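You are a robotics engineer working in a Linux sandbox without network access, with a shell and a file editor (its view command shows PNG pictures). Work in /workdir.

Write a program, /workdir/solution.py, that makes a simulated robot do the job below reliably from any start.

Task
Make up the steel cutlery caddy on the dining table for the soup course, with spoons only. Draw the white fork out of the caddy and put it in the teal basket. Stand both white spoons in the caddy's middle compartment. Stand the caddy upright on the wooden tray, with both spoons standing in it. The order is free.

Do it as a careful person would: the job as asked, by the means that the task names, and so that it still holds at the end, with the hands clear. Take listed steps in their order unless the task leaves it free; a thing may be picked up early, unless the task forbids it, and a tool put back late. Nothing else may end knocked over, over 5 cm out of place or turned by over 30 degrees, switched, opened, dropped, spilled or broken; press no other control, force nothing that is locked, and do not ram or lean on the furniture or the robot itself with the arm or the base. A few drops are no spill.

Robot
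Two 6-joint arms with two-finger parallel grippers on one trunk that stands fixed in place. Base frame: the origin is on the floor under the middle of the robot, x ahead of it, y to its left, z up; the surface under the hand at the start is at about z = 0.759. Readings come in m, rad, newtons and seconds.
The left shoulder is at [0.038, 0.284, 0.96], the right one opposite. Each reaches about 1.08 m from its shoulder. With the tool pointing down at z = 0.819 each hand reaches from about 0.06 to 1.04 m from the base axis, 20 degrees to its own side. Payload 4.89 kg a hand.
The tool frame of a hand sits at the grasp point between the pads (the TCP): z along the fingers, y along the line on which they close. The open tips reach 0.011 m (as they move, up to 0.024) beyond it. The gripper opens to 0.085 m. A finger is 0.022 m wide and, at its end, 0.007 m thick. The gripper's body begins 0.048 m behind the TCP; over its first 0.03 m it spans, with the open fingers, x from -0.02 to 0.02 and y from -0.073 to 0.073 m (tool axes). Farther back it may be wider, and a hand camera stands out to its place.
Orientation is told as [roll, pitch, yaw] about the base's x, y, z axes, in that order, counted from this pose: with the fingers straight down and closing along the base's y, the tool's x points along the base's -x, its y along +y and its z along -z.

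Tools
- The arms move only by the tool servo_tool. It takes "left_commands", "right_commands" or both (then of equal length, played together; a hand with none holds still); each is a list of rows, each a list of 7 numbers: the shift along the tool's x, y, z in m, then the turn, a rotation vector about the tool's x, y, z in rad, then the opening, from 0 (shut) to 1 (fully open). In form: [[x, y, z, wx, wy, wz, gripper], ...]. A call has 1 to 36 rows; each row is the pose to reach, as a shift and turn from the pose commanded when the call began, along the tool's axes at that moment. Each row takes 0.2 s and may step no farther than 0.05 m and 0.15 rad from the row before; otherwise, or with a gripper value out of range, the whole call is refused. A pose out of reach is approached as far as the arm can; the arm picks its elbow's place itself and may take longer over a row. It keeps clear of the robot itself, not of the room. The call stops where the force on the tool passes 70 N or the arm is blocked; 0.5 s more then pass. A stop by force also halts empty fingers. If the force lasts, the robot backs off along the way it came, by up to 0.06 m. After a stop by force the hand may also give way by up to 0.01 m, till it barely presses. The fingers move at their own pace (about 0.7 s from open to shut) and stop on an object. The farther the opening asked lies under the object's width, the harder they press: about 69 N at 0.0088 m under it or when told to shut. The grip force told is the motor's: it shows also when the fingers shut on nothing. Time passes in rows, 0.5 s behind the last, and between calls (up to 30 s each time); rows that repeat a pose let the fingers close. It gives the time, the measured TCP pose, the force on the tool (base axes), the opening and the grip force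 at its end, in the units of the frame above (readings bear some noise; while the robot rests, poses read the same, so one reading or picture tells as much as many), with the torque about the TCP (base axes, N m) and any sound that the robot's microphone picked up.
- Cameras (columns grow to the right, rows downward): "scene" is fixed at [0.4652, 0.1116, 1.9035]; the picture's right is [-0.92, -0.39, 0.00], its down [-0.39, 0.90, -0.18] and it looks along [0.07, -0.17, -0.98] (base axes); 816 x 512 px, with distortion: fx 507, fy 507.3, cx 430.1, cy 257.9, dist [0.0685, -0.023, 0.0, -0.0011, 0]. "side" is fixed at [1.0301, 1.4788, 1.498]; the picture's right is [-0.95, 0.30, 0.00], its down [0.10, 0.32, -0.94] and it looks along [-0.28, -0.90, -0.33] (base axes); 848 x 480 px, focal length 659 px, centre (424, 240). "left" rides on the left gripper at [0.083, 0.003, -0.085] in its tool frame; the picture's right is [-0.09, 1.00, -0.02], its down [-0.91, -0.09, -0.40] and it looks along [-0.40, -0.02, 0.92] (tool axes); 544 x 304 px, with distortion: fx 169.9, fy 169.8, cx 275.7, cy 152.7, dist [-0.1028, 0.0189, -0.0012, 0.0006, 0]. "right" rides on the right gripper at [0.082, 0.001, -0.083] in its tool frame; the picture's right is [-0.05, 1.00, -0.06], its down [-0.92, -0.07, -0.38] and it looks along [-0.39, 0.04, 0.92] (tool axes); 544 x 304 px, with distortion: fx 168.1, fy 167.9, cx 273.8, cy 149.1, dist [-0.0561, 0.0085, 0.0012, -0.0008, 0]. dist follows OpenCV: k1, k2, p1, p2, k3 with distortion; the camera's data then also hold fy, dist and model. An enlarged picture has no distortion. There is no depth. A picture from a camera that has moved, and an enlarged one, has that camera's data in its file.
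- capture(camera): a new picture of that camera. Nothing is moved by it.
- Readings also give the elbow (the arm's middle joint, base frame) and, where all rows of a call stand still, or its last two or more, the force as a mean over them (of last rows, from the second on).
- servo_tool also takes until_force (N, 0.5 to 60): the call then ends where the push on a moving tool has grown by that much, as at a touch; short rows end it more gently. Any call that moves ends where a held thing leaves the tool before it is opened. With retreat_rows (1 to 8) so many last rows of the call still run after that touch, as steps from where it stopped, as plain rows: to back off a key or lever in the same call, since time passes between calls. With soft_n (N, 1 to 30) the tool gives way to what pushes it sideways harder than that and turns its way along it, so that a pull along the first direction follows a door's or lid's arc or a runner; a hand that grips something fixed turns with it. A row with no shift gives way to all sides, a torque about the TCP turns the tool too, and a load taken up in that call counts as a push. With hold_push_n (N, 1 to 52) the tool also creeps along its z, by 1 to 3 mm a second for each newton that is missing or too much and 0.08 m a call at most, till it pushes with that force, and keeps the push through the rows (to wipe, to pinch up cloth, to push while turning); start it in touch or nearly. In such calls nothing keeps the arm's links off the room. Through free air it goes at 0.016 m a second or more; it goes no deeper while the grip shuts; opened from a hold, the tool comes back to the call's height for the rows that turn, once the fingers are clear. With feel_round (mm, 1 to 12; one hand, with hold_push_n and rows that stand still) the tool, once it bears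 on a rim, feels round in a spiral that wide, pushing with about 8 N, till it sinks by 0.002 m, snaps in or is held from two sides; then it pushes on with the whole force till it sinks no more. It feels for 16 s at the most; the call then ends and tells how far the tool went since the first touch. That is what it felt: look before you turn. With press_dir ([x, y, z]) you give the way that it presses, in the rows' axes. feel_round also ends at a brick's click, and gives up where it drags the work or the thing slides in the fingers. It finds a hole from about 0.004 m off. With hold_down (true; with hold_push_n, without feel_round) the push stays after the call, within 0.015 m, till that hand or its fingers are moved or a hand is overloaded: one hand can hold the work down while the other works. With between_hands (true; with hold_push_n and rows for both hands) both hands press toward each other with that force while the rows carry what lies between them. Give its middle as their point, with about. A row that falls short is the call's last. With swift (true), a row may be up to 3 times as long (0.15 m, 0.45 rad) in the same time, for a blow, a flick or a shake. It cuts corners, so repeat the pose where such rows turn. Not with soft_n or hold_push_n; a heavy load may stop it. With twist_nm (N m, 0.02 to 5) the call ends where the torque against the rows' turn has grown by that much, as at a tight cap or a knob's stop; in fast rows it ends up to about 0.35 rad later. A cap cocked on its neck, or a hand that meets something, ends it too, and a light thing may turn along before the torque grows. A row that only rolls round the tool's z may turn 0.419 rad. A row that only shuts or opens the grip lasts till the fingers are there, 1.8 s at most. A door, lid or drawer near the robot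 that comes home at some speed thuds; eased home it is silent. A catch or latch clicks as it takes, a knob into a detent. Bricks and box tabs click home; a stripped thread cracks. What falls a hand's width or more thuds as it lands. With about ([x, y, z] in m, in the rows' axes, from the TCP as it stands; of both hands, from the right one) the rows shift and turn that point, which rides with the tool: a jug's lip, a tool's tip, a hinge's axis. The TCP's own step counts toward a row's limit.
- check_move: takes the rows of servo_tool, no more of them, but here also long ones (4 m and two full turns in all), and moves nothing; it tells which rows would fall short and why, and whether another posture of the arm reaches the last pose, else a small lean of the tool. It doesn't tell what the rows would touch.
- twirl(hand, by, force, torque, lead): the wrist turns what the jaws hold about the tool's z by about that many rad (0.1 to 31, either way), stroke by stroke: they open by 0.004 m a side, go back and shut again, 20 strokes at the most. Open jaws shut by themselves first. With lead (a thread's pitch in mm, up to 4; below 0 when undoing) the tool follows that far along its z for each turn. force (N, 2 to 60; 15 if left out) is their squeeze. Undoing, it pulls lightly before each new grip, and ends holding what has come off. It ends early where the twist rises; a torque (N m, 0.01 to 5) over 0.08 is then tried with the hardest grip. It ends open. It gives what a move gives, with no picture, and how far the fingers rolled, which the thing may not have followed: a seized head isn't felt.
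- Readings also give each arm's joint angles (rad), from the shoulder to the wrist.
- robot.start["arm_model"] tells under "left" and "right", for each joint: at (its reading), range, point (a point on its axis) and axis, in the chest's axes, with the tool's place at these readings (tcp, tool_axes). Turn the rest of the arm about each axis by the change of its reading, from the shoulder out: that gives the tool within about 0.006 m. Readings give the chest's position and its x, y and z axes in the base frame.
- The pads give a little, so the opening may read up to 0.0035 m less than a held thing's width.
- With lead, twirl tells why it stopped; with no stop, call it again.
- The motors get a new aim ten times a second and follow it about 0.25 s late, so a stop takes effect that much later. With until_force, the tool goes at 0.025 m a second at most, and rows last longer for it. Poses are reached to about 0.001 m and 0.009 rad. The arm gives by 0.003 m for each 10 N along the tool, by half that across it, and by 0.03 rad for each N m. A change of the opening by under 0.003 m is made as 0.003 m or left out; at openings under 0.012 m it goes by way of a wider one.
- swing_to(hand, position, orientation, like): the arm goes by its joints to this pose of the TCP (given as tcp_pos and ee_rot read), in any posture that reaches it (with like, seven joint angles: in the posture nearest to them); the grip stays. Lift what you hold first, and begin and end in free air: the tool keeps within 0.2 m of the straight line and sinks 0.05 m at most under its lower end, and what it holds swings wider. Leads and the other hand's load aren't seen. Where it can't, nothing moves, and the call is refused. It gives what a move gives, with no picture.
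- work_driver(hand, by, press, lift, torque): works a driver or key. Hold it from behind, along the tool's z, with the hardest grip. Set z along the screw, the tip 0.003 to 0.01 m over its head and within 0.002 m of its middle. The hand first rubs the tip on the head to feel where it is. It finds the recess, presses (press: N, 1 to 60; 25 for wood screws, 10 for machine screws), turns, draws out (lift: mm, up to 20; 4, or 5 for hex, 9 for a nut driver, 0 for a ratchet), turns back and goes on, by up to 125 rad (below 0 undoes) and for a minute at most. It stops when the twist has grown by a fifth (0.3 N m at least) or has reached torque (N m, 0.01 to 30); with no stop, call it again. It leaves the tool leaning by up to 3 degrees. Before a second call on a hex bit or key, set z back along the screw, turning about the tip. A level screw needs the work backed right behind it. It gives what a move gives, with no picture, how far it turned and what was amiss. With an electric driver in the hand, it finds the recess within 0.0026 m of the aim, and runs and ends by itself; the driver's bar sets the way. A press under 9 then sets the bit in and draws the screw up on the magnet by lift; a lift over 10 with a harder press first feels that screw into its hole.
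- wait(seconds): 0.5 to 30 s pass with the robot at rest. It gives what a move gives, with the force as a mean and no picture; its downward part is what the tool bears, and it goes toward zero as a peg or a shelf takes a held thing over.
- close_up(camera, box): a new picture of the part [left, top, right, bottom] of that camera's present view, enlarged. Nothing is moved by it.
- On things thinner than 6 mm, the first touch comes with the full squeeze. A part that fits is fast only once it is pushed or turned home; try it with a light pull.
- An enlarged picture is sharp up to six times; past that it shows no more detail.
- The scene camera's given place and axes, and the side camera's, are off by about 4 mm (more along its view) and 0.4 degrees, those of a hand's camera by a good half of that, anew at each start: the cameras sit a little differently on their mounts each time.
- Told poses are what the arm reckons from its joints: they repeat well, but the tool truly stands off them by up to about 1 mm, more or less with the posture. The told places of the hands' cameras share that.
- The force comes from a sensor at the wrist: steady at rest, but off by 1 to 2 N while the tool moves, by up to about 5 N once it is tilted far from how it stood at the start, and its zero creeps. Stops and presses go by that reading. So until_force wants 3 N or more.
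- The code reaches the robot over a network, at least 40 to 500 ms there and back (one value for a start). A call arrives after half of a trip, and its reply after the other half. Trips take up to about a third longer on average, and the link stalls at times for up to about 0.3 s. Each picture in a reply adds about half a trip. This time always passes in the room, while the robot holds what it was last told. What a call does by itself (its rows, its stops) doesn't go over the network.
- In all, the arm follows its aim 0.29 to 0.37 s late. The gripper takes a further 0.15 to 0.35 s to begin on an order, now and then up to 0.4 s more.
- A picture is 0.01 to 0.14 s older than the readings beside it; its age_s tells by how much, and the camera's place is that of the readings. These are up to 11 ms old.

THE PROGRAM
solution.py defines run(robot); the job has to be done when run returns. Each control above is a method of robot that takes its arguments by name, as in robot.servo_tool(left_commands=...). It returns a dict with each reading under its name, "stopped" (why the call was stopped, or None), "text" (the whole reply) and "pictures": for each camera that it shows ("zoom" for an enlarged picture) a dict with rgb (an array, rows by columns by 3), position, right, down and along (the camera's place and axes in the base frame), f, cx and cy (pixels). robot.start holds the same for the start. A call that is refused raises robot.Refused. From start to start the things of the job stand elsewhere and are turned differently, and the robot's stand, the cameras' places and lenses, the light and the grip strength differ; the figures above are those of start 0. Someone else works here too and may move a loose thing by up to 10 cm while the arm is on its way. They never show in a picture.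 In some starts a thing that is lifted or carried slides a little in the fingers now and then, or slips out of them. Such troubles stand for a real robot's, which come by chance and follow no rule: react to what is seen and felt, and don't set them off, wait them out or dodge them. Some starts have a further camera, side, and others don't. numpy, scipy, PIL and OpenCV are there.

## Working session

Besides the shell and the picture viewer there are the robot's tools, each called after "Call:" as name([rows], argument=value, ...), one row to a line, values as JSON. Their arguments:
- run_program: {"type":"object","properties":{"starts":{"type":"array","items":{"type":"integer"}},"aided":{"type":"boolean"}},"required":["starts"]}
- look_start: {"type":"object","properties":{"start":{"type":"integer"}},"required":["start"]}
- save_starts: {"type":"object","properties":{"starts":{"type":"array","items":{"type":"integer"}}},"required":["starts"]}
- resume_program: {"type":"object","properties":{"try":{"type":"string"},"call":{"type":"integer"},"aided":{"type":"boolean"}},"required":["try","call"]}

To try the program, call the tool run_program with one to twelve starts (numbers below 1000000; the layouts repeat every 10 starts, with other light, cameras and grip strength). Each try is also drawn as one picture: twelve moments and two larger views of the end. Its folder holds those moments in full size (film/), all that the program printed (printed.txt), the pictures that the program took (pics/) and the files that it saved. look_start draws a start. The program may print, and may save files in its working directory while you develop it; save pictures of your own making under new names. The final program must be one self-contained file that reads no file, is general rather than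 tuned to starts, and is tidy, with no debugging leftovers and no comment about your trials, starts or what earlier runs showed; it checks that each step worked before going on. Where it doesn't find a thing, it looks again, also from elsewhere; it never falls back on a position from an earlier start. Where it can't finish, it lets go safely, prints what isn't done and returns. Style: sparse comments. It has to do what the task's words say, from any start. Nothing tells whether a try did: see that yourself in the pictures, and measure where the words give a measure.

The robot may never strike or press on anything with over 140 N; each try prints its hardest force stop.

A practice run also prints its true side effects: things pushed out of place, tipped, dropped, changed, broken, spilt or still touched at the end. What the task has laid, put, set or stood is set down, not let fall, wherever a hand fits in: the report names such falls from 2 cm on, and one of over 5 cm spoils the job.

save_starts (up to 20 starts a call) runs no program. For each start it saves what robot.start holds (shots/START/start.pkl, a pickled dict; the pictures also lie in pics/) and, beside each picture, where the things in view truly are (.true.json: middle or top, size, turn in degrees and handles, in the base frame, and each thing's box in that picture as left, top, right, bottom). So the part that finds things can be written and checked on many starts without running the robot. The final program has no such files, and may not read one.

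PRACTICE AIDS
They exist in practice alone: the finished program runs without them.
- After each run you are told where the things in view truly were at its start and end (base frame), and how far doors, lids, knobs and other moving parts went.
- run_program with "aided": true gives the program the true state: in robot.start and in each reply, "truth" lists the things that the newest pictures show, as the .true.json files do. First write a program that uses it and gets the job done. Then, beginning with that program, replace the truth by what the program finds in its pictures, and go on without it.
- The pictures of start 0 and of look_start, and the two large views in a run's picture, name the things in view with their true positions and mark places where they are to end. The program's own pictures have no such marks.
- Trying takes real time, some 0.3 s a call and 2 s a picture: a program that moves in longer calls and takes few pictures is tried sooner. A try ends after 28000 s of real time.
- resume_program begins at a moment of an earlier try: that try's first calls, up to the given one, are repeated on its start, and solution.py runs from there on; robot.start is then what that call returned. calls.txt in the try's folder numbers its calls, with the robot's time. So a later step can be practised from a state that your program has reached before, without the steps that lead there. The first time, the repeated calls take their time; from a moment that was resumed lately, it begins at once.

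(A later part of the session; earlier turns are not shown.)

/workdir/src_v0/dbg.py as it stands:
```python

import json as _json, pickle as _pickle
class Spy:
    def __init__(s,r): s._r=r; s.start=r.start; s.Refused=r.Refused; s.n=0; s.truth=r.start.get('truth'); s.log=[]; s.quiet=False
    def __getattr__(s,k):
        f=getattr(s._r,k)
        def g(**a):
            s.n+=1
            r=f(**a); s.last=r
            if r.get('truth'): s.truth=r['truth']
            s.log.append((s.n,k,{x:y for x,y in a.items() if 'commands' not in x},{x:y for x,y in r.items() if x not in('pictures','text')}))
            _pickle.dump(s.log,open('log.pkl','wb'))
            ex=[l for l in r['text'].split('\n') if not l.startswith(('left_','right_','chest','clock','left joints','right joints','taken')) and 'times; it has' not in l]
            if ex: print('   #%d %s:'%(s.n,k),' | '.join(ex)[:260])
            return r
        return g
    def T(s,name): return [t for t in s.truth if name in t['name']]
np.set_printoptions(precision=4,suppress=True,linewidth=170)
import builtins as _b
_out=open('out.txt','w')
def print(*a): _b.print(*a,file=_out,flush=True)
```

```bash
cd /workdir && cat src/arm.py src/plan.py
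```

```text
# ---------------------------------------------------------------- arms

class Arm:
    """One arm: its kinematics in the elbow-up posture, its readings and its moves."""

    def __init__(self, robot, name):
        self.robot, self.name = robot, name
        self.side = 1.0 if name == "left" else -1.0
        model = robot.start["arm_model"][name]
        point, normal = np.array(model["point"]), np.array(model["axis"][1])
        in_plane = point - np.outer(point @ normal, normal)
        self.base = point[0] + robot.start["chest position"]
        self.upper = np.linalg.norm(in_plane[3] - in_plane[1])
        self.fore = np.linalg.norm(in_plane[4] - in_plane[3])
        self.offset = (point[5] - point[0]) @ normal
        self.link = abs((point[6] - point[5]) @ model["axis"][5])
        self.length = abs((model["tcp"] - point[5]) @ model["axis"][6])
        self.limits = np.delete(model["range"], 2, axis=0)
        self.read(robot.start)
        self.opening, self.load = FULL_OPEN, None

    def read(self, reply):
        axes = Rotation.from_euler("xyz", reply[self.name + "_ee_rot"]).as_matrix() @ FINGERS_DOWN
        self.tool = pose(reply[self.name + "_tcp_pos"], axes)
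        self.width = reply[self.name + "_width"]
        self.squeeze = reply[self.name + "_grasp_force"]
        self.force = np.array(reply.get(self.name + "_mean force", reply[self.name + "_wrist_force"]))
        self.stopped = reply["stopped"]

    def solve(self, tool):
        """Joint angles and the places of elbow and wrist joints, or None out of reach."""
        along = tool[:3, 2]
        wrist = tool[:3, 3] - self.length * along - self.base
        span = np.hypot(wrist[0], wrist[1])
        if span < abs(self.offset) + 0.08:
            return None
        bearing = np.arctan2(wrist[1], wrist[0]) - np.arcsin(self.offset / span)
        out, normal = heading(bearing), heading(bearing + np.pi / 2)
        pitch = np.arctan2(along @ out, -along[2])
        link = out * np.cos(pitch) + UP * np.sin(pitch)
        knee = wrist - self.link * link
        reach, rise = knee @ out, knee[2]
        cosine = (reach ** 2 + rise ** 2 - self.upper ** 2 - self.fore ** 2) / (2 * self.upper * self.fore)
        if abs(cosine) >= 1:
            return None
        bend = np.arccos(cosine)
        lift = np.arctan2(reach, rise) - np.arctan2(self.fore * np.sin(bend), self.upper + self.fore * cosine)
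        roll = np.arctan2(-link @ tool[:3, 1], -link @ tool[:3, 0])
        angles = np.array([-self.side * bearing, lift, bend, lift + bend + pitch,
                           np.arccos(np.clip(-self.side * along @ normal, -1, 1)), self.side * roll])
        elbow = self.upper * (out * np.sin(lift) + UP * np.cos(lift))
        return angles, self.base + np.array([elbow, knee - self.offset * normal, knee, wrist])

    def slack(self, tool):
        """How far the joints stay from their ends at this pose, in rad; below 0 it is not to be used."""
        solved = self.solve(tool)
        if solved is None:
            return -1.0
        keep = np.array([0.3, 0.1, 0.25, 0.1, 0.1, 0.04])
        return min(np.min(solved[0] - self.limits[:, 0] - keep), np.min(self.limits[:, 1] - keep - solved[0]))

    def line(self, start, goal):
        """The straight way between two poses as a function of 0..1, rolling the way that the wrist can."""
        (yaw0, lean0), (yaw1, lean1) = yaw_and_lean(start[:3, :3]), yaw_and_lean(goal[:3, :3])
        spin = wrap(yaw1 - yaw0)
        first, last = self.solve(start), self.solve(goal)
        if first and last:
            change = last[0] - first[0]
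            spin += 2 * np.pi * np.round((self.side * (change[5] - change[0]) - spin) / (2 * np.pi))
        shift = goal[:3, 3] - start[:3, 3]

        def at(t):
            return pose(start[:3, 3] + t * shift, tool_axes(yaw0 + t * spin, lean0 + t * (lean1 - lean0)))
        return at, np.linalg.norm(shift), abs(spin) + np.linalg.norm(lean1 - lean0)

    def commands(self, poses):
        rows = [np.zeros(7)]
        for step in inverse(self.tool) @ np.array(poses):
            spin = turn_vector(step[:3, :3])
            spin = min(spin, spin - 2 * np.pi * unit(spin), key=lambda same: np.linalg.norm(same - rows[-1][3:6]))
            rows.append(np.array([*step[:3, 3], *spin, self.opening / FULL_OPEN]))
        return {self.name + "_commands": np.array(rows[1:]).tolist()}

    def play(self, poses, **options):
        self.read(self.robot.servo_tool(**self.commands(poses), **options))
        return not self.stopped and self.short_of(poses[-1]) < 0.008

    def move(self, *goals, speed=0.2, spin=0.6, **options):
        """Go through the goals, easing in and out of each call; False where the move was stopped or fell short."""
        legs = [self.line(start, goal) for start, goal in zip((self.tool, *goals), goals)]
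        times = np.cumsum([0] + [max(distance / speed, angle / spin, 0.001) for _, distance, angle in legs])
        longest = 6.6 if sum(leg[2] for leg in legs) < 2.8 else min(6.6, 2.8 / spin)
        calls = np.linspace(0, times[-1], int(times[-1] / longest) + 2)
        for begin, end in zip(calls, calls[1:]):
            rows = np.arange(int((end - begin) / 0.2) + 3)
            pace = np.minimum(np.minimum(rows, rows[::-1]) + 1, 3)
            marks = np.interp(begin + (end - begin) * np.cumsum(pace) / pace.sum(), times, range(len(times))) - 1e-9
            if not self.play([legs[int(mark)][0](mark % 1) for mark in marks], **options):
                return False
        return True

    def feel(self, *goals, force=4.0, speed=0.025):
        return self.move(*goals, speed=speed, spin=0.2, until_force=force)

    def short_of(self, goal):
        return np.linalg.norm(goal[:3, 3] - self.tool[:3, 3])

    def can_follow(self, poses):
        """Whether the robot's own check finds this way in reach and clear of its body."""
        picks = np.linspace(0, len(poses) - 1, min(len(poses), 36)).round().astype(int)
        try:
            reply = self.robot.check_move(**self.commands([poses[i] for i in picks]))
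        except self.robot.Refused:
            return False
        return "would fall short" not in reply["text"]

    def balls(self, tool, opening):
        """The hand and the links next to it."""
        solved = self.solve(tool)
        joints = solved[1] if solved else []
        links = [chain(a, b, 0.058, count) for a, b, count in zip(joints, joints[1:], (9, 3, 3))]
        return np.vstack([place_balls(tool, hand_balls(round(opening, 3))), *links])

    def holds(self):
        return self.width > self.opening + 0.0012

    def grip(self, opening):
        self.opening = float(np.clip(opening, 0, FULL_OPEN))
        self.play([self.tool] * 4)

    def parking(self):
        return pose((0.36, self.side * 0.62, self.base[2] + 0.2), tool_axes(self.side * 0.6))



# ---------------------------------------------------------------- grasps, places and ways

Grasp = namedtuple("Grasp", "tool width opening cost")
Spot = namedtuple("Spot", "frame cost")
SQUEEZE, RELEASE, STANDOFF = 0.0055, 0.004, 0.05
OVER_ALL = 0.19
CARRIED_AT = {None: (0.03, 0.08, 0.145), Basket: (0.14, 0.18), Caddy: (0.14, 0.18), Tray: (0.07, 0.09, 0.145)}


def pinch(piece, face, along, tilt, bite=None):
    """A pinch by the edges in the piece's frame, and the width that it takes.

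    The hand tilts towards the head, its camera on the handle's side. The pads end at the given place along the piece
    and reach past it by the bite, or down to the table.
    """
    spine = apply(face, piece.spine(along))
    width = round(piece.width(along - np.array([0, 0.007, 0.014])).max() + 0.001, 4)
    depth = (spine[2] if bite is None else bite) / np.cos(tilt)
    axes = turn((0, tilt, 0)) @ FINGERS_DOWN
    return inverse(face) @ pose(spine - axes @ (-0.011, 0, tip_reach(width) - depth), axes), width


def piece_grasps(piece, lying):
    """Pinches for carrying it head up. The waist is best: there the squeeze can't drive it out of the fingers."""
    grasps = []
    faces, bites = ([piece.lying_face()], [None]) if lying else (piece.faces(), (0.012, 0.009, 0.006))
    for (along, cost), face, tilt, bite in itertools.product({0.095: 0.0, 0.1: 0.3, 0.14: 4.0}.items(), faces,
                                                             rad(np.arange(0, 57 if lying else 71, 7)), bites):
        tool, width = pinch(piece, face, along, tilt, bite)
        cost += 0 if lying else 150 * (bites[0] - bite)
        grasps += [Grasp(tool, width, width + 0.015, cost), Grasp(tool, width, width + 0.008, cost + 0.4)]
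    return grasps


def makeshift_grasps(piece):
    """Pinches anywhere on a lying piece, good enough to move it just above the table."""
    grasps = []
    places = {0.095: 0.0, 0.075: 0.2, 0.05: 0.6, 0.03: 1.0, 0.015: 1.5, 0.14: 1.5}
    for (along, cost), tilt, flip in itertools.product(places.items(), rad([0, 20, 40]), (0, np.pi)):
        tool, width = pinch(piece, piece.lying_face(), along, tilt)
        if piece.frame[2, 2] < 0:
            cost = 20 * abs(along - 0.06)
        grasps.append(Grasp(tool @ pose(axes=turn(UP * flip)), width, width + 0.015, cost + tilt + flip / 5))
    return grasps


def caddy_grasps(caddy):
    """Pinches on a long wall or a divider, in the caddy's frame."""
    wall, top = (caddy.size[1] - caddy.WALL) / 2, caddy.size[2]
    places = [((x, side * wall, top - 0.008), 0, 0.004) for side in (1, -1) for x in (0, 0.047, -0.047)]
    places += [((side * caddy.DIVIDER, y, top - 0.013), 90, 0.003) for side in (1, -1) for y in (0, 0.014, -0.014)]
    return [Grasp(pose(place, tool_axes(rad(yaw + flip)) @ turn((0, lean, 0))), width, 0.018,
                  20 * np.hypot(*place[:2]) + 15 * abs(np.dot(place, heading(rad(yaw)))) + yaw / 200 + abs(lean))
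            for place, yaw, width in places for flip in (0, 180) for lean in rad([0, 15, -15, 30, -30])]


def caddy_spots(caddy, spoon):
    """Frames of a spoon with its handle on the middle compartment's floor and its bowl against a side, or nearly.

    The dividers are the better sides: between them it stays steep even if its handle slides.
    """
    walls, balls, spots = caddy.at(np.eye(4)), spoon.balls(), []
    for yaw, aside, face in itertools.product((0, 90, 180, 270), (-0.018, -0.008, 0.0, 0.008, 0.018), spoon.faces()):
        foot = flat_pose(0, 0, caddy.FLOOR, rad(yaw)) @ pose((-0.022, aside, 0))
        stances = {steeper: pose(axes=turn((0, -rad(73 + steeper), 0))) @ face for steeper in (0, 3, 6, 9)}
        while gap(walls, place_balls(foot @ stances[0], balls)) > 0.001:
            foot = foot @ pose((0.0005, 0, 0))
        for steeper, stance in stances.items():
            frame = shifted(foot @ stance, -lowest(place_balls(stance, balls)) * UP)
            spots.append(Spot(frame, 1.5 * bool(yaw % 180) + 0.12 * steeper + 30 * abs(aside)))
    return spots


def basket_spots(basket, fork):
    """Frames of a fork along the basket with its handle on the floor; the flatter, the better."""
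    balls, spots = fork.balls(), []
    for yaw, slope, x, face in itertools.product((0, np.pi), rad(np.arange(11, 33)), (-0.008, 0.008), fork.faces()):
        frame = flat_pose(x, 0, 0, yaw) @ pose(axes=turn((0, -slope, 0))) @ pose((-fork.LENGTH / 2, 0, 0)) @ face
        frame[2, 3] += basket.FLOOR - lowest(place_balls(frame, balls))
        spots.append(Spot(frame, 12 * slope))
    return spots


def tray_spots(tray, caddy):
    """Frames of the caddy well inside the tray's rim; the nearer its middle, the better."""
    rim, spots = caddy.rim(24), []
    for x, y, yaw in itertools.product(np.linspace(-0.14, 0.14, 9), np.linspace(-0.072, 0.072, 7), range(0, 360, 30)):
        frame = flat_pose(x, y, tray.FLOOR, rad(yaw))
        room = -tray.outside(apply(frame, rim)).max() - tray.WALL
        if room > 0.016:
            spots.append(Spot(frame, 4 * np.hypot(x, y) + 0.015 / room))
    return spots


def table_spots(space, piece, bed, wanted):
    """Frames of a piece lying between the other things, and so on the table, where one of the wanted holds gets at it."""
    vessels = [thing for thing in space.things if isinstance(thing, Vessel)]
    marks = [apply(bed, [(0.02, 0, 0), (0.11, 0, 0)])] + [v.corners(-0.1 * isinstance(v, Tray)) for v in vessels]
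    hull = cv2.convexHull(np.vstack(marks)[:, :2].astype(np.float32))
    spots, steps = [], np.arange(-0.32, 0.33, 0.04)
    for x, y, yaw in itertools.product(steps, steps, rad(np.arange(-180, 180, 30))):
        frame = bed @ flat_pose(0.08 + x, y, 0, yaw) @ pose((-0.08, 0, 0))
        frame[2, 3] = space.level
        line = apply(frame, np.linspace((0, 0, 0), (piece.LENGTH, 0, 0), 5))
        inside = min(cv2.pointPolygonTest(hull, tuple(point[:2]), True) for point in line[::3])
        if inside > -0.01 and not any(vessel.covers(line, 0.04).any() for vessel in vessels):
            frame = frame @ piece.lying_face()
            effort = min(cost + space.effort(arm, frame @ grasp.tool, 0.06) for arm, grasp, cost in wanted)
            spots.append(Spot(frame, 3 * effort + 3 * np.hypot(x, y) + 15 * max(0.45 - line[-1, 0], 0)
                              + 15 * max(0.06 - inside, 0)))
    return sorted((spot for spot in spots if np.isfinite(spot.cost)), key=lambda spot: spot.cost)[:80]


def carried(load, start, goal):
    """Both poses with the lean in which the load is carried: the one in which a piece hangs more steeply."""
    steeper = start if (start @ load.frame)[2, 0] > (goal @ load.frame)[2, 0] + 0.2 else goal
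    lean = yaw_and_lean(steeper[:3, :3])[1]
    return [pose(tool[:3, 3], tool_axes(yaw_and_lean(tool[:3, :3])[0], lean)) for tool in (start, goal)]


def cheapest_first(options, further_cost):
    """The options (cost, ...) in the order of their whole cost, which is worked out only as far as needed."""
    priced = []
    for number, (cost, *option) in enumerate(sorted(options, key=lambda option: option[0])):
        while priced and priced[0][0] <= cost:
            yield heapq.heappop(priced)[::2]
        cost += further_cost(*option)
        if np.isfinite(cost):
            heapq.heappush(priced, (cost, number, option))
    yield from (entry[::2] for entry in sorted(priced))


class Space:
    """The table and the things on it that an arm has to keep clear of."""

    def __init__(self, level, things):
        self.level, self.things = level, things

    def gaps(self, balls):
        return np.array([gap(thing, balls) for thing in self.things] or [1.0])

    def tightness(self, balls):
        gaps = self.gaps(balls)
        return np.sum(0.003 / (0.002 + gaps)) if gaps.min() > 0 else np.inf

    def effort(self, arm, tool, opening):
        """How awkward it is for the hand to get to this pose and away again; infinite where it can't."""
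        lean = np.arccos(np.clip(-tool[2, 2], -1, 1))
        if lean > rad(62) or arm.slack(tool) < 0:
            return np.inf
        slack = min(arm.slack(tool), arm.slack(shifted(backed(tool, STANDOFF), 0.05 * UP)))
        balls = arm.balls(tool, opening)
        tightness = self.tightness(balls)
        if slack < 0 or np.isinf(tightness) or lowest(balls) < self.level - 0.003:
            return np.inf
        near = balls[balls[:, 2] - balls[:, 3] < self.level + OVER_ALL]
        swept = [near + (*step * way, 0) for way in (UP, -tool[:3, 2]) for step in (0.012, 0.028, STANDOFF)]
        if self.gaps(np.vstack(swept)).min() < 0:
            return np.inf
        return tightness + 0.5 * np.exp(-slack / 0.15) + 0.35 * lean ** 4

    def raised(self, tool, opening, load, height):
        """The pose lifted until the hand and its load are that high over the table."""
        low = lowest(place_balls(tool, hand_balls(round(opening, 3))))
        if load is not None:
            low = min(low, lowest(place_balls(tool @ load.frame, load.balls())))
        return shifted(tool, UP * max(self.level + height - low, 0))

    def passable(self, arm, tool, opening, load):
        if arm.slack(tool) < -0.02 or self.gaps(arm.balls(tool, opening)).min() < 0.01:
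            return False
        return load is None or self.gaps(place_balls(tool @ load.frame, load.balls())).min() > load.BERTH

    def ways(self, arm, start, goal, opening, load=None, heights=(OVER_ALL, 0.15)):
        """Clear ways from above the start to above the goal; loads go low, and spoons round the basket if they can."""
        line, distance, angle = arm.line(*((start, goal) if load is None else carried(load, start, goal)))
        steps = np.linspace(0, 1, 2 + int(max(distance / 0.04, angle / 0.25)))
        aside = unit(np.cross(goal[:3, 3] - start[:3, 3], UP)) * min(distance, 0.3)
        shunned = [thing for thing in self.things if isinstance(thing, Basket) and isinstance(load, Spoon)]
        last_resorts = []
        for height, bulge in itertools.product(heights, (0, 0.2, -0.2, 0.4, -0.4, 0.7, -0.7)):
            way = [self.raised(shifted(line(t), aside * bulge * np.sin(np.pi * t)), opening, load, height) for t in steps]
            if all(self.passable(arm, tool, opening, load) for tool in way[:0:-1]):
                risky = any(thing.covers(tool[:3, 3], 0.02) for thing in shunned for tool in way[2:-2])
                if risky or (load is not None and abs(bulge) > 0.5):
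                    last_resorts.append(way)
                else:
                    yield way
        yield from last_resorts
```

```bash
cd /workdir && cat src/job.py src/dbg.py
```

```text
# ---------------------------------------------------------------- the job

class Job:
    GOALS = {Fork: Basket, Spoon: Caddy, Caddy: Tray}
    TRIES = {Fork: 5, Spoon: 8, Caddy: 5}
    UNDONE = {Fork: "the fork is not in the basket", Spoon: "the two spoons do not stand in the middle compartment",
              Caddy: "the caddy does not stand on the tray"}

    def __init__(self, robot):
        self.robot = robot
        self.arms = [Arm(robot, "left"), Arm(robot, "right")]
        self.cameras = Cameras(robot, self.arms)
        self.level, self.measured = TABLE_HEIGHT, False
        self.vessels, self.peeks, self.overview = {}, [], None
        self.contents, self.lying, self.fork_in_basket = [], [], False
        self.origin = None

    # ---- what is where

    def standing(self):
        return [piece.at(self.vessels[Caddy].frame @ piece.frame) for piece in self.contents]

    def space(self, without=None):
        """The obstacles, less the one that is to be taken or is held."""
        things = [*self.vessels.values(), *self.lying]
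        if isinstance(without, Caddy):
            return Space(self.level, [thing for thing in things if not isinstance(thing, Caddy)])
        things += self.standing()
        return Space(self.level, [thing for thing in things if not same_piece(thing, without)])

    def undone(self):
        caddy, tray = self.vessels.get(Caddy), self.vessels.get(Tray)
        done = {Fork: self.fork_in_basket, Spoon: sum(map(in_place, self.contents)) == 2,
                Caddy: caddy and tray and tray.covers(apply(caddy.frame, caddy.rim()), -tray.WALL / 2).all()}
        return [kind for kind in done if not done[kind]]

    # ---- getting about

    def follow(self, arm, way):
        speed, spin = (0.1, 0.35) if isinstance(arm.load, Caddy) else (0.2, 0.6)
        risen = arm.short_of(way[0]) < 0.003 or arm.move(way[0], speed=speed / 2)
        if not (risen and arm.move(*way[1:], speed=speed, spin=spin)):
            self.check_hold(arm)
            raise Setback(f"the {arm.name} arm did not get through: {arm.stopped or 'out of reach'}")

    def travel(self, arm, goal):
        """Go to the goal, or above it where it lies low; False where no way leads there."""
        for way in itertools.islice(self.space(arm.load).ways(arm, arm.tool, goal, arm.opening, arm.load), 4):
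            if arm.can_follow(way):
                self.follow(arm, way)
                return True
        return False

    def rise(self, arm):
        height = OVER_ALL if arm.load is None else arm.load.CARRIED_AT[0]
        top = self.space().raised(arm.tool, arm.opening, arm.load, height)
        if arm.short_of(top) > 0.003:
            clear = approach(arm.tool, min(arm.short_of(top), 0.04))
            arm.move(clear, speed=0.04)
            arm.move(self.space().raised(clear, arm.opening, arm.load, height), speed=0.1)

    def park(self, arm):
        if arm.short_of(arm.parking()) > 0.02 and not self.travel(arm, arm.parking()):
            upright = pose(arm.base + 0.55 * unit((arm.tool[:3, 3] - arm.base) * (1, 1, 0)) + 0.15 * UP, FINGERS_DOWN)
            if not (self.travel(arm, upright) and self.travel(arm, arm.parking())):
                raise Setback(f"the {arm.name} arm finds no way back")

    def make_room(self, arm):
        for other in self.arms:
            if other is not arm:
                self.park(other)

    def look(self, eye, target):
        """Bring a hand's camera to this place, or as near as one gets, aimed at the target. Gives its name."""
        aim = turn((0, -rad(10), 0)) @ UP
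        for pull in (0, 0.04, 0.08, 0.12, 0.18, 0.25, 0.35):
            options = []
            for arm, yaw in itertools.product(self.arms, rad(np.arange(0, 360, 15))):
                out = (eye - arm.base) * (1, 1, 0)
                place = eye + pull * unit(out) * np.sign(0.55 - np.linalg.norm(out))
                axes = tool_axes(yaw)
                hinge = np.cross(axes @ aim, unit(target - place))
                axes = turn(unit(hinge) * np.arcsin(np.linalg.norm(hinge))) @ axes
                tool = pose(place - axes @ self.cameras.mounts[arm.name][:3, 3], axes)
                if arm.slack(tool) > 0.05:
                    _, distance, angle = arm.line(arm.tool, tool)
                    options.append((5 * distance + angle + 3 * np.exp(-arm.slack(tool) / 0.15), arm, tool))
            for _, arm, tool in sorted(options, key=lambda option: option[0])[:8:2]:
                self.make_room(arm)
                self.rise(arm)
                arm.opening = FULL_OPEN
                if self.travel(arm, tool):
                    self.cameras.calibrate(arm)
                    return arm.name
        raise Setback("no hand gets there to have a look")

    # ---- looking

    def overviews(self):
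        """Wide views of the table: the scene camera's, then a hand's from over one part of it after another."""
        yield self.overview
        for x, y in ((0.5, 0.2), (0.85, 0.2), (0.85, -0.25), (0.5, -0.25)):
            target = np.array([x, y, self.level])
            yield self.cameras.panorama(self.look(target * (0.85, 1, 1) + 0.45 * UP, target))

    def locate(self, kind):
        known = self.vessels.get(kind)
        for view in self.overviews():
            found = spot_vessel(known or kind(None), view, self.level, 0.04 if kind is Tray and not known else 0.0)
            if found:
                return found
        raise Setback(f"the {kind.NAME} is not to be seen standing on the table")

    def survey(self):
        for arm in self.arms:
            self.cameras.calibrate(arm)
            self.park(arm)
        self.overview = self.cameras.panorama("scene")
        self.contents, self.lying = [], []
        for kind in (Tray, Basket, Caddy):
            self.vessels[kind] = self.locate(kind)
        self.look_into_caddy()
        DBG_survey(self)

    def look_into_caddy(self):
        rough = self.vessels[Caddy]
        lift = Tray.FLOOR * self.vessels[Tray].covers(rough.frame[:3, 3])
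        from_above = self.cameras.close_up("scene", rough.corners(0, 0.1, 0.04))
        rough, above_share = fit_vessel(rough.at(shifted(rough.frame, lift * UP)), [from_above])
        views, caddy = [], rough
        for x, y in ((0.04, 0.09), (-0.04, -0.09)):
            camera = self.look(apply(caddy.frame, (x, y, 0.345)), apply(caddy.frame, caddy.size * UP))
            views.append(self.cameras.close_up(camera, caddy.corners(0, 0.11, 0.03), 0.01))
            caddy = fit_vessel(caddy, views, 0.008, 0.008, 0.03)[0]
        if not self.measured:
            scale = np.mean(fit_vessel(caddy, views, 0.004, 0.006, 0.02, 0.02)[0].size[:2] / Caddy.SIZE[:2])
            caddy.size = np.array(Caddy.SIZE) * (scale if abs(scale - 1) > 0.015 else 1)
        caddy, share = fit_vessel(caddy, views, 0.003, 0.004, 0.02)
        DBG("caddy share", share, above_share)
        if share < 0.65:
            raise Setback("the caddy is not standing where it was just seen")
        if not self.measured:
            self.register(caddy.frame[:3, 3] - rough.frame[:3, 3], above_share > 0.65)
        self.vessels[Caddy] = caddy
        fits = [(view, *fit_vessel(caddy, [view], 0.006, 0.002, 0.02)) for view in views]
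        self.peeks = [Peek(view, fit) for view, fit, share in (*fits, (from_above, rough, above_share)) if share > 0.6]
        self.contents = caddy_contents([Spoon, Spoon] + [Fork] * (not self.fork_in_basket), self.peeks)

    def register(self, shift, by_scene_camera):
        """Correct the table's height and the scene camera's place by where the hand has seen the caddy."""
        self.level, self.measured = self.level + shift[2], True
        self.vessels = {kind: vessel.at(shifted(vessel.frame, shift)) for kind, vessel in self.vessels.items()}
        if by_scene_camera and np.linalg.norm(shift) < 0.035:
            self.cameras.errors["scene"] = shift
            self.overview = self.overview.moved(pose(shift))

    def look_into_basket(self):
        basket = self.vessels[Basket]
        camera = self.look(apply(basket.frame, 0.33 * UP), basket.frame[:3, 3])
        view = self.cameras.close_up(camera, basket.corners(high=-0.05), 0.01)
        forks = [fit_lying(Fork, guess.frame, view) for guess in spot_lying(Fork, view, self.level + basket.FLOOR, 5)
                 if basket.covers(guess.point(Fork.LENGTH / 2))]
        DBG("in basket", [round(f.match, 2) for f in forks])
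        self.fork_in_basket = any(fork.match > 0.6 for fork in forks)

    def bed(self, piece):
        """The flat frame on the table or the tray on which a piece is lying."""
        on_tray = self.vessels[Tray].covers(piece.point(piece.LENGTH / 2))
        return flat_pose(*piece.frame[:2, 3], self.level + Tray.FLOOR * on_tray, yaw_of(piece.frame))

    def loose(self, kind):
        """The pieces of this kind that lie about, each seen from close by."""
        for view in self.overviews():
            guesses = [fit_lying(kind, self.bed(guess), view) for guess in spot_lying(kind, view, self.level, 8)
                       if not self.vessels[Basket].covers(guess.point(kind.LENGTH / 2))]
            self.lying = []
            for guess in sorted(guesses, key=lambda piece: -piece.match):
                if guess.match > 0.6 and not any(same_piece(guess, other) for other in self.lying):
                    self.lying.append(guess)
            DBG("guesses", [(g.point(0.08)[:2].round(2).tolist(), round(g.match, 2)) for g in self.lying])
            guesses, self.lying = self.lying[:3], [piece for piece in self.lying if piece.match > 0.72]
            for guess in guesses:
                bed = self.bed(guess)
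                camera = self.look(apply(bed, (0.08, 0, 0.31)), apply(bed, (0.08, 0, 0)))
                piece = fit_lying(kind, bed, self.cameras.close_up(camera, guess.points(), 0.025))
                DBG_piece("examined", piece)
                if piece.match > 0.62:
                    yield piece

    def track(self, arm, kind, ignored=0.0):
        """See where the vessel stands now. Gives how far that is from where it was taken to be."""
        known = self.vessels[kind]
        cameras = ("scene", arm.name) if kind is Tray else (arm.name, "scene")
        for camera in cameras:
            view = self.cameras.close_up(camera, known.corners(low=known.size[2] - known.SKIRT))
            found, share = fit_vessel(known, [view], 0.005, 0.0005, 0.025)
            DBG_vessel("track %s %.2f" % (camera, share), found)
            if share > 0.62:
                break
        else:
            views = (self.cameras.close_up(camera, known.corners(), 0.14) for camera in cameras)
            found = next(filter(None, (spot_vessel(known, view, known.frame[2, 3]) for view in views)), None)
            if found is None:
                raise Setback(f"the {kind.NAME} is no longer where it was")
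            if found.frame[:3, 0] @ known.frame[:3, 0] < 0:
                found.frame = found.frame @ flat_pose(0, 0, 0, np.pi)
            DBG_vessel("refound", found)
        if found.strayed(known) > ignored:
            self.vessels[kind] = found
        return found.strayed(known)

    def recheck(self, arm, thing, lying):
        """The thing as the hand's camera shows it on the way down to it."""
        if lying:
            view = self.cameras.close_up(arm.name, thing.points())
            found = fit_piece(thing, [view], (0.004, 0.004, 0.0003), (0.02, 0.005, 0.05))
        else:
            before = self.vessels[Caddy]
            if self.track(arm, Caddy) > 0.008:
                raise Setback("the caddy has been moved")
            caddy = self.vessels[Caddy]
            if isinstance(thing, Caddy):
                return caddy
            local = thing.at(inverse(before.frame) @ thing.frame)
            peeks = [*self.peeks, Peek(self.cameras.close_up(arm.name, caddy.corners(0, 0.11, 0.04), 0.005), caddy)]
            for peek in peeks:
                peek.claim([other for other in self.contents if not same_piece(other, local)])
            found = fit_piece(local, peeks, (0.001, 0.002, 0.002), (0.05, 0.02, 0.02))
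            found.frame = caddy.frame @ found.frame
        DBG_piece("recheck", found)
        if found.match < 0.45:
            raise Setback(f"the {thing.NAME} has been moved")
        return found

    def check_hold(self, arm):
        if arm.load is not None and not arm.holds():
            name, arm.load = arm.load.NAME, None
            raise Setback(f"the {name} has slipped out of the fingers")

    def inspect(self, arm):
        """See how the load sits in the fingers now."""
        self.check_hold(arm)
        held = arm.load.at(arm.tool @ arm.load.frame)
        if isinstance(held, Caddy):
            view = self.cameras.close_up(arm.name, held.corners(low=0.11))
            found, share = fit_vessel(held, [view], 0.004, 0.004, 0.02, tilt=0.05)
            DBG_vessel("in hand %.2f strayed %.4f tilt %.1f" % (share, found.strayed(held), np.degrees(np.arccos(min(1, found.frame[2, 2])))), found)
            if share < 0.7 or found.strayed(held) < 0.005:
                return
        else:
            pivot = apply(inverse(arm.load.frame), 0.017 * UP)[0]
            view = self.cameras.close_up(arm.name, held.points(), 0.02)
            found = fit_piece(held, [view], (0.002, 0.0007, 0.001), (0.02, 0.06, 0.03), pivot)
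            if found.match < 0.62:
                view = self.cameras.close_up(arm.name, held.points(), 0.05)
                wider = fit_piece(held, [view], (0.007, 0.001, 0.003), (0.1, 0.3, 0.1), pivot)
                found = max(found, wider, key=lambda piece: piece.match)
            DBG_piece("in hand", found)
            if found.match < 0.45:
                return
        arm.load = found.at(inverse(arm.tool) @ found.frame)

    # ---- moving things

    def place(self, goal, spot):
        """A spot in the base frame. The goal is a kind of vessel, or None for the table."""
        return self.vessels[goal].frame @ spot.frame if goal else spot.frame

    def spots(self, thing, goal):
        if goal is Tray:
            return tray_spots(self.vessels[Tray], thing, self.arms)
        if goal is None:
            return table_spots(self.space(thing), thing, self.bed(thing.at(self.origin)), self.arms)
        return (caddy_spots if goal is Caddy else basket_spots)(self.vessels[goal], thing)

    def placings(self, thing, goal, holds):
        """For holds (arm, grasp, cost): the ways to set the thing down at the goal, from the easiest on."""
        space = self.space(thing)
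        others = Space(self.level, [other for other in space.things if other is not self.vessels.get(goal)])
        options, balls = [], thing.balls()
        for spot in self.spots(thing, goal):
            frame = self.place(goal, spot)
            cost = spot.cost + others.tightness(np.vstack([place_balls(shifted(frame, up * UP), balls)
                                                           for up in (0, 0.015, 0.03, 0.05, 0.08)]))
            for arm, grasp, hold_cost in holds if np.isfinite(cost) else ():
                effort = space.effort(arm, frame @ grasp.tool, grasp.width + RELEASE)
                if np.isfinite(effort):
                    spin = arm.line(thing.frame @ grasp.tool, frame @ grasp.tool)[2]
                    options.append((cost + hold_cost + effort + 0.1 * spin, arm, grasp, spot))
        return sorted(options, key=lambda option: option[0])

    def plan(self, thing, lying, goal):
        """An arm and a grasp with which the thing can be both taken and set down, and the way to the thing."""
        self.origin = thing.frame
        around, space = self.space(), self.space(thing)
        grasps, near = (caddy_grasps(thing), around) if isinstance(thing, Caddy) else (piece_grasps(thing, lying), space)
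        holds = [(arm, grasp, grasp.cost + max(near.effort(arm, thing.frame @ grasp.tool, opening)
                                               for opening in (grasp.opening, grasp.width + RELEASE)))
                 for arm in self.arms for grasp in grasps]
        failed = Counter()
        for cost, arm, grasp, spot in self.placings(thing, goal, [hold for hold in holds if np.isfinite(hold[2])]):
            key = arm.name, grasp.tool.tobytes()
            if failed[key] >= 4:
                continue
            take, put = thing.frame @ grasp.tool, self.place(goal, spot) @ grasp.tool
            there = next(around.ways(arm, arm.tool, approach(take, 0.045), grasp.opening), None)
            onward = there and next(space.ways(arm, take, put, grasp.width, thing.at(inverse(grasp.tool))), None)
            if onward:
                self.make_room(arm)
                if arm.can_follow([*there[::3], there[-1], take, *onward[::3], onward[-1], put]):
                    DBG_plan(cost, arm, grasp, spot, take, put)
                    return arm, grasp, there
                there = arm.can_follow([*there, take])
            failed[key] += 1 if there else 4
        return None

    def take(self, arm, thing, grasp, way, lying):
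        arm.opening = grasp.opening
        self.follow(arm, way)
        for distance in (0.045, 0.0):
            thing = self.recheck(arm, thing, lying)
            goal = thing.frame @ grasp.tool
            above = approach(goal, max(min(arm.short_of(goal) - 0.015, 0.06), distance))
            if not arm.feel(above, approach(goal, distance)):
                if arm.short_of(goal) > 0.005:
                    raise Setback(f"the fingers met something on their way to the {thing.NAME}")
                arm.move(approach(arm.tool, tip_reach(grasp.width) - tip_reach(grasp.opening) + 0.001))
        arm.grip(grasp.width - SQUEEZE)
        DBG("gripped", arm.width, arm.squeeze, grasp.width)
        if not arm.holds() or arm.width > grasp.width + 0.005:
            arm.grip(grasp.opening)
            raise Setback(f"the fingers did not close on the {thing.NAME} as they should")
        arm.load = thing.at(inverse(arm.tool) @ thing.frame)
        self.lying = [other for other in self.lying if not same_piece(other, thing)]
        self.contents = [local for local, other in zip(self.contents, self.standing()) if not same_piece(other, thing)]
        self.rise(arm)

    def deliver(self, arm, goal):
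        for _ in range(5):
            self.inspect(arm)
            held = arm.load.at(arm.tool @ arm.load.frame)
            grasp = Grasp(inverse(arm.load.frame), arm.width, arm.width, 0.0)
            for cost, _, _, spot in self.placings(held, goal, [(arm, grasp, 0.0)])[:12]:
                if self.travel(arm, self.place(goal, spot) @ grasp.tool):
                    DBG_plan(cost, arm, grasp, spot, arm.tool, self.place(goal, spot) @ grasp.tool)
                    break
            else:
                raise Setback(f"the {held.NAME} can't be set down in its place as it is held")
            if self.lower(arm, goal, spot):
                return self.release(arm)
            self.rise(arm)
        raise Setback(f"the {arm.load.NAME} did not go down into its place")

    def lower(self, arm, goal, spot):
        """Bring the load down on its spot, looking again on the way. False where it has to be tried anew."""
        if goal and self.track(arm, goal) > 0.015:
            return False
        self.inspect(arm)
        end = self.place(goal, spot) @ inverse(arm.load.frame)
        above = shifted(end, (arm.tool[2, 3] - end[2, 3] - 0.003) * UP)
        if arm.short_of(above) > 0.02 or arm.line(arm.tool, end)[2] > 0.15:
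            return False
        if not arm.feel(above, shifted(end, 0.025 * UP)) or (goal and self.track(arm, goal, 0.008) > 0.008):
            return False
        if goal is Tray:
            touched = not arm.feel(shifted(end, -0.012 * UP), force=6, speed=0.01)
            DBG("lowered", touched, arm.tool[2, 3] - end[2, 3], arm.force)
            return touched and arm.holds()
        arm.feel(end, force=3.5, speed=0.01)
        DBG("lowered", arm.stopped is not None, arm.tool[2, 3] - end[2, 3], arm.force)
        return arm.short_of(end) < 0.008 and arm.holds()

    def release(self, arm):
        """Open the fingers and leave; where walls keep them from opening, a little higher up."""
        shut, opening = arm.opening, max(arm.width + RELEASE, 0.014)
        for _ in range(3):
            arm.grip(opening)
            DBG("released", arm.width, opening)
            if arm.width > opening - 0.001:
                break
            arm.grip(min(shut, arm.width - 0.004))
            arm.move(shifted(arm.tool, 0.004 * UP))
        arm.load = None
        self.rise(arm)

    def let_go(self):
        """Set down what a hand still holds, where it was taken from if it gets there, and lift the hands clear."""
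        for arm in self.arms:
            if arm.load is not None and arm.holds():
                goal = self.origin @ inverse(arm.load.frame)
                try:
                    back = self.travel(arm, goal)
                except Setback:
                    back = False
                drop = lowest(place_balls(arm.tool @ arm.load.frame, arm.load.balls())) - self.level
                arm.feel(goal if back else shifted(arm.tool, -drop * UP))
                self.release(arm)
            arm.load = None
            self.rise(arm)

    def misplaced(self, kind):
        """The things of this kind that are not where they belong, and whether each is lying."""
        if kind is Caddy:
            yield self.vessels[Caddy], False
            return
        for local, piece in zip(self.contents, self.standing()):
            if isinstance(piece, kind) and not in_place(local):
                yield piece, False
        for piece in self.loose(kind):
            yield piece, True

    def shift(self, kind):
        """Put one thing of this kind where it belongs, or first where it can be taken for that."""
        missing = 2 - sum(map(in_place, self.contents)) if kind is Spoon else 1
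        for thing, lying in itertools.islice(self.misplaced(kind), missing):
            for goal in (self.GOALS[kind], None)[:1 + lying]:
                plan = self.plan(thing, lying, goal)
                if plan:
                    arm, grasp, way = plan
                    self.take(arm, thing, grasp, way, lying)
                    return self.deliver(arm, goal)
        raise Setback(f"no {kind.NAME} was found that a hand can take")

    def work(self):
        """Look, do the next thing that is undone, and look again. Gives what is left undone."""
        tries, undone = Counter(), list(self.GOALS)
        while tries["look"] < 3:
            try:
                tries["look"] += 1
                self.survey()
                if not self.fork_in_basket and not any(isinstance(piece, Fork) for piece in self.contents):
                    self.look_into_basket()
                tries["look"], undone = 0, self.undone()
                kind = next((kind for kind in undone if tries[kind] < self.TRIES[kind]), None)
                if kind is None:
                    break
                tries[kind] += 1
                self.shift(kind)
            except (Setback, self.robot.Refused) as trouble:
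                print(f"Looking again: {trouble}.")
                self.let_go()
        return undone

    def finish(self):
        for arm in self.arms:
            try:
                self.park(arm)
            except (Setback, self.robot.Refused) as trouble:
                print(f"Left as it is: {trouble}.")


def same_piece(one, other):
    if not (isinstance(one, Piece) and type(one) is type(other)):
        return False
    return np.linalg.norm(one.point(one.HEAD) - other.point(one.HEAD)) < 0.012


def in_place(piece):
    """Whether a piece, given in the caddy's frame, is a spoon standing in the middle compartment."""
    return isinstance(piece, Spoon) and abs(piece.point(0.06)[0]) < Caddy.DIVIDER


def run(robot):
    robot = DBG_robot(robot)
    job = Job(robot)
    undone = job.work()
    job.finish()
    DBG_end(job)
    print("Not done: " + "; ".join(job.UNDONE[kind] for kind in undone) + "." if undone else "Done.")


import pickle as _pickle, builtins as _b, time as _time
np.set_printoptions(precision=4,suppress=True,linewidth=170)
_out=open('out.txt','w'); _log=open('log.pk','wb')
def DBG(*a): _b.print('[%d %.0fs]'%(SPY.n,SPY.clock),*a,file=_out,flush=True)
def print(*a): DBG('PRINT',*a); _b.print('[%d]'%SPY.n,*a)
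class Spy:
    def __init__(s,r):
        s._r=r; s.start=r.start; s.Refused=r.Refused; s.n=0; s.truth=r.start.get('truth'); s.clock=0
        _pickle.dump((0,'start',{},{x:y for x,y in r.start.items() if x not in('pictures','text')}),_log)
    def __getattr__(s,k):
        f=getattr(s._r,k)
        def g(**a):
            s.n+=1
            try: r=f(**a)
            except s.Refused as e: DBG('REFUSED',k,e); raise
            s.last=r; s.clock=r.get('clock',s.clock)
            if r.get('truth') and k!='close_up': s.truth=r['truth']
            _pickle.dump((s.n,k,{x:y for x,y in a.items() if 'commands' not in x},{x:y for x,y in r.items() if x not in('pictures','text')}),_log); _log.flush()
            ex=[l for l in r['text'].split('\n') if not l.startswith(('left_','right_','chest','clock','left joints','right joints','taken')) and 'times; it has' not in l]
            if ex and (k!='check_move' or 'would fall short' in r['text']): DBG('   ',k,' | '.join(ex)[:260])
            return r
        return g
def DBG_robot(r):
    global SPY
    SPY=Spy(r); DBG_config(); return SPY
def _tpose(t): return pose(t.get('centre',t.get('top')),turn(UP*rad(t['yaw']))@turn([0,-rad(t.get('tilt',0)),0]))
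def _true(name): return [t for t in SPY.truth or [] if t['name']==name]
def DBG_vessel(m,v):
    ts=_true({'caddy':'cutlery caddy','basket':'slotted basket','tray':'tray'}[v.NAME]); e=''
    if ts:
        F=_tpose(ts[0]); F[2,3]-={'caddy':.0625,'basket':.0575,'tray':.009}[v.NAME]
        e='err %s %.1fdeg'%(((v.frame[:3,3]-F[:3,3])*1000).round(1),np.degrees(wrap(2*(yaw_of(v.frame)-yaw_of(F)))/2))
    DBG(m,v.NAME,v.frame[:3,3].round(3),'%.0f'%np.degrees(yaw_of(v.frame)),e)
def DBG_piece(m,p):
    e=''
    ts=[type(p)(_tpose(t)@pose((-p.LENGTH/2,0,-0.0057))) for t in _true('plastic '+p.NAME)]
    if ts:
        b=min(ts,key=lambda t:np.linalg.norm(t.point(.1)-p.point(.1))); R=b.frame[:3,:3]
        e='err head%s foot%s true tilt %.0f'%(((p.point(.13)-b.point(.13))@R*1000).round(0),((p.point(0.)-b.point(0.))@R*1000).round(0),np.degrees(np.arcsin(R[2,0])))
    DBG(m,p.NAME,'m%.2f'%p.match,p.point(.13).round(3),'tilt %.0f up %.2f'%(np.degrees(np.arcsin(p.frame[2,0])),p.frame[2,2]),e)
def DBG_survey(j):
    for v in j.vessels.values(): DBG_vessel('survey',v)
    for p,l in zip(j.standing(),j.contents): DBG_piece('standing head%s foot%s'%((l.point(.13)*1000).round(),(l.point(0)*1000).round()),p)
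def DBG_plan(cost,arm,grasp,spot,take,put):
    ln=lambda T:np.degrees(np.arccos(-T[2,2]))
    DBG('plan %.2f'%cost,arm.name,'pad',(apply(grasp.tool,.017*UP)*1000).round(),'open %.3f'%grasp.opening,'lean %.0f -> %.0f'%(ln(take),ln(put)),'slack %.2f %.2f'%(arm.slack(take),arm.slack(put)),'spot',(spot.frame[:3,3]*1000).round(),'yaw %.0f elev %.0f'%(np.degrees(yaw_of(spot.frame)),np.degrees(np.arcsin(spot.frame[2,0]))))
def DBG_end(j):
    DBG('END',[(t['name'],t.get('tilt')) for t in SPY.truth or [] if 'plastic' in t['name']],'cpu %.0f'%_time.process_time())
def DBG_config(): pass
```

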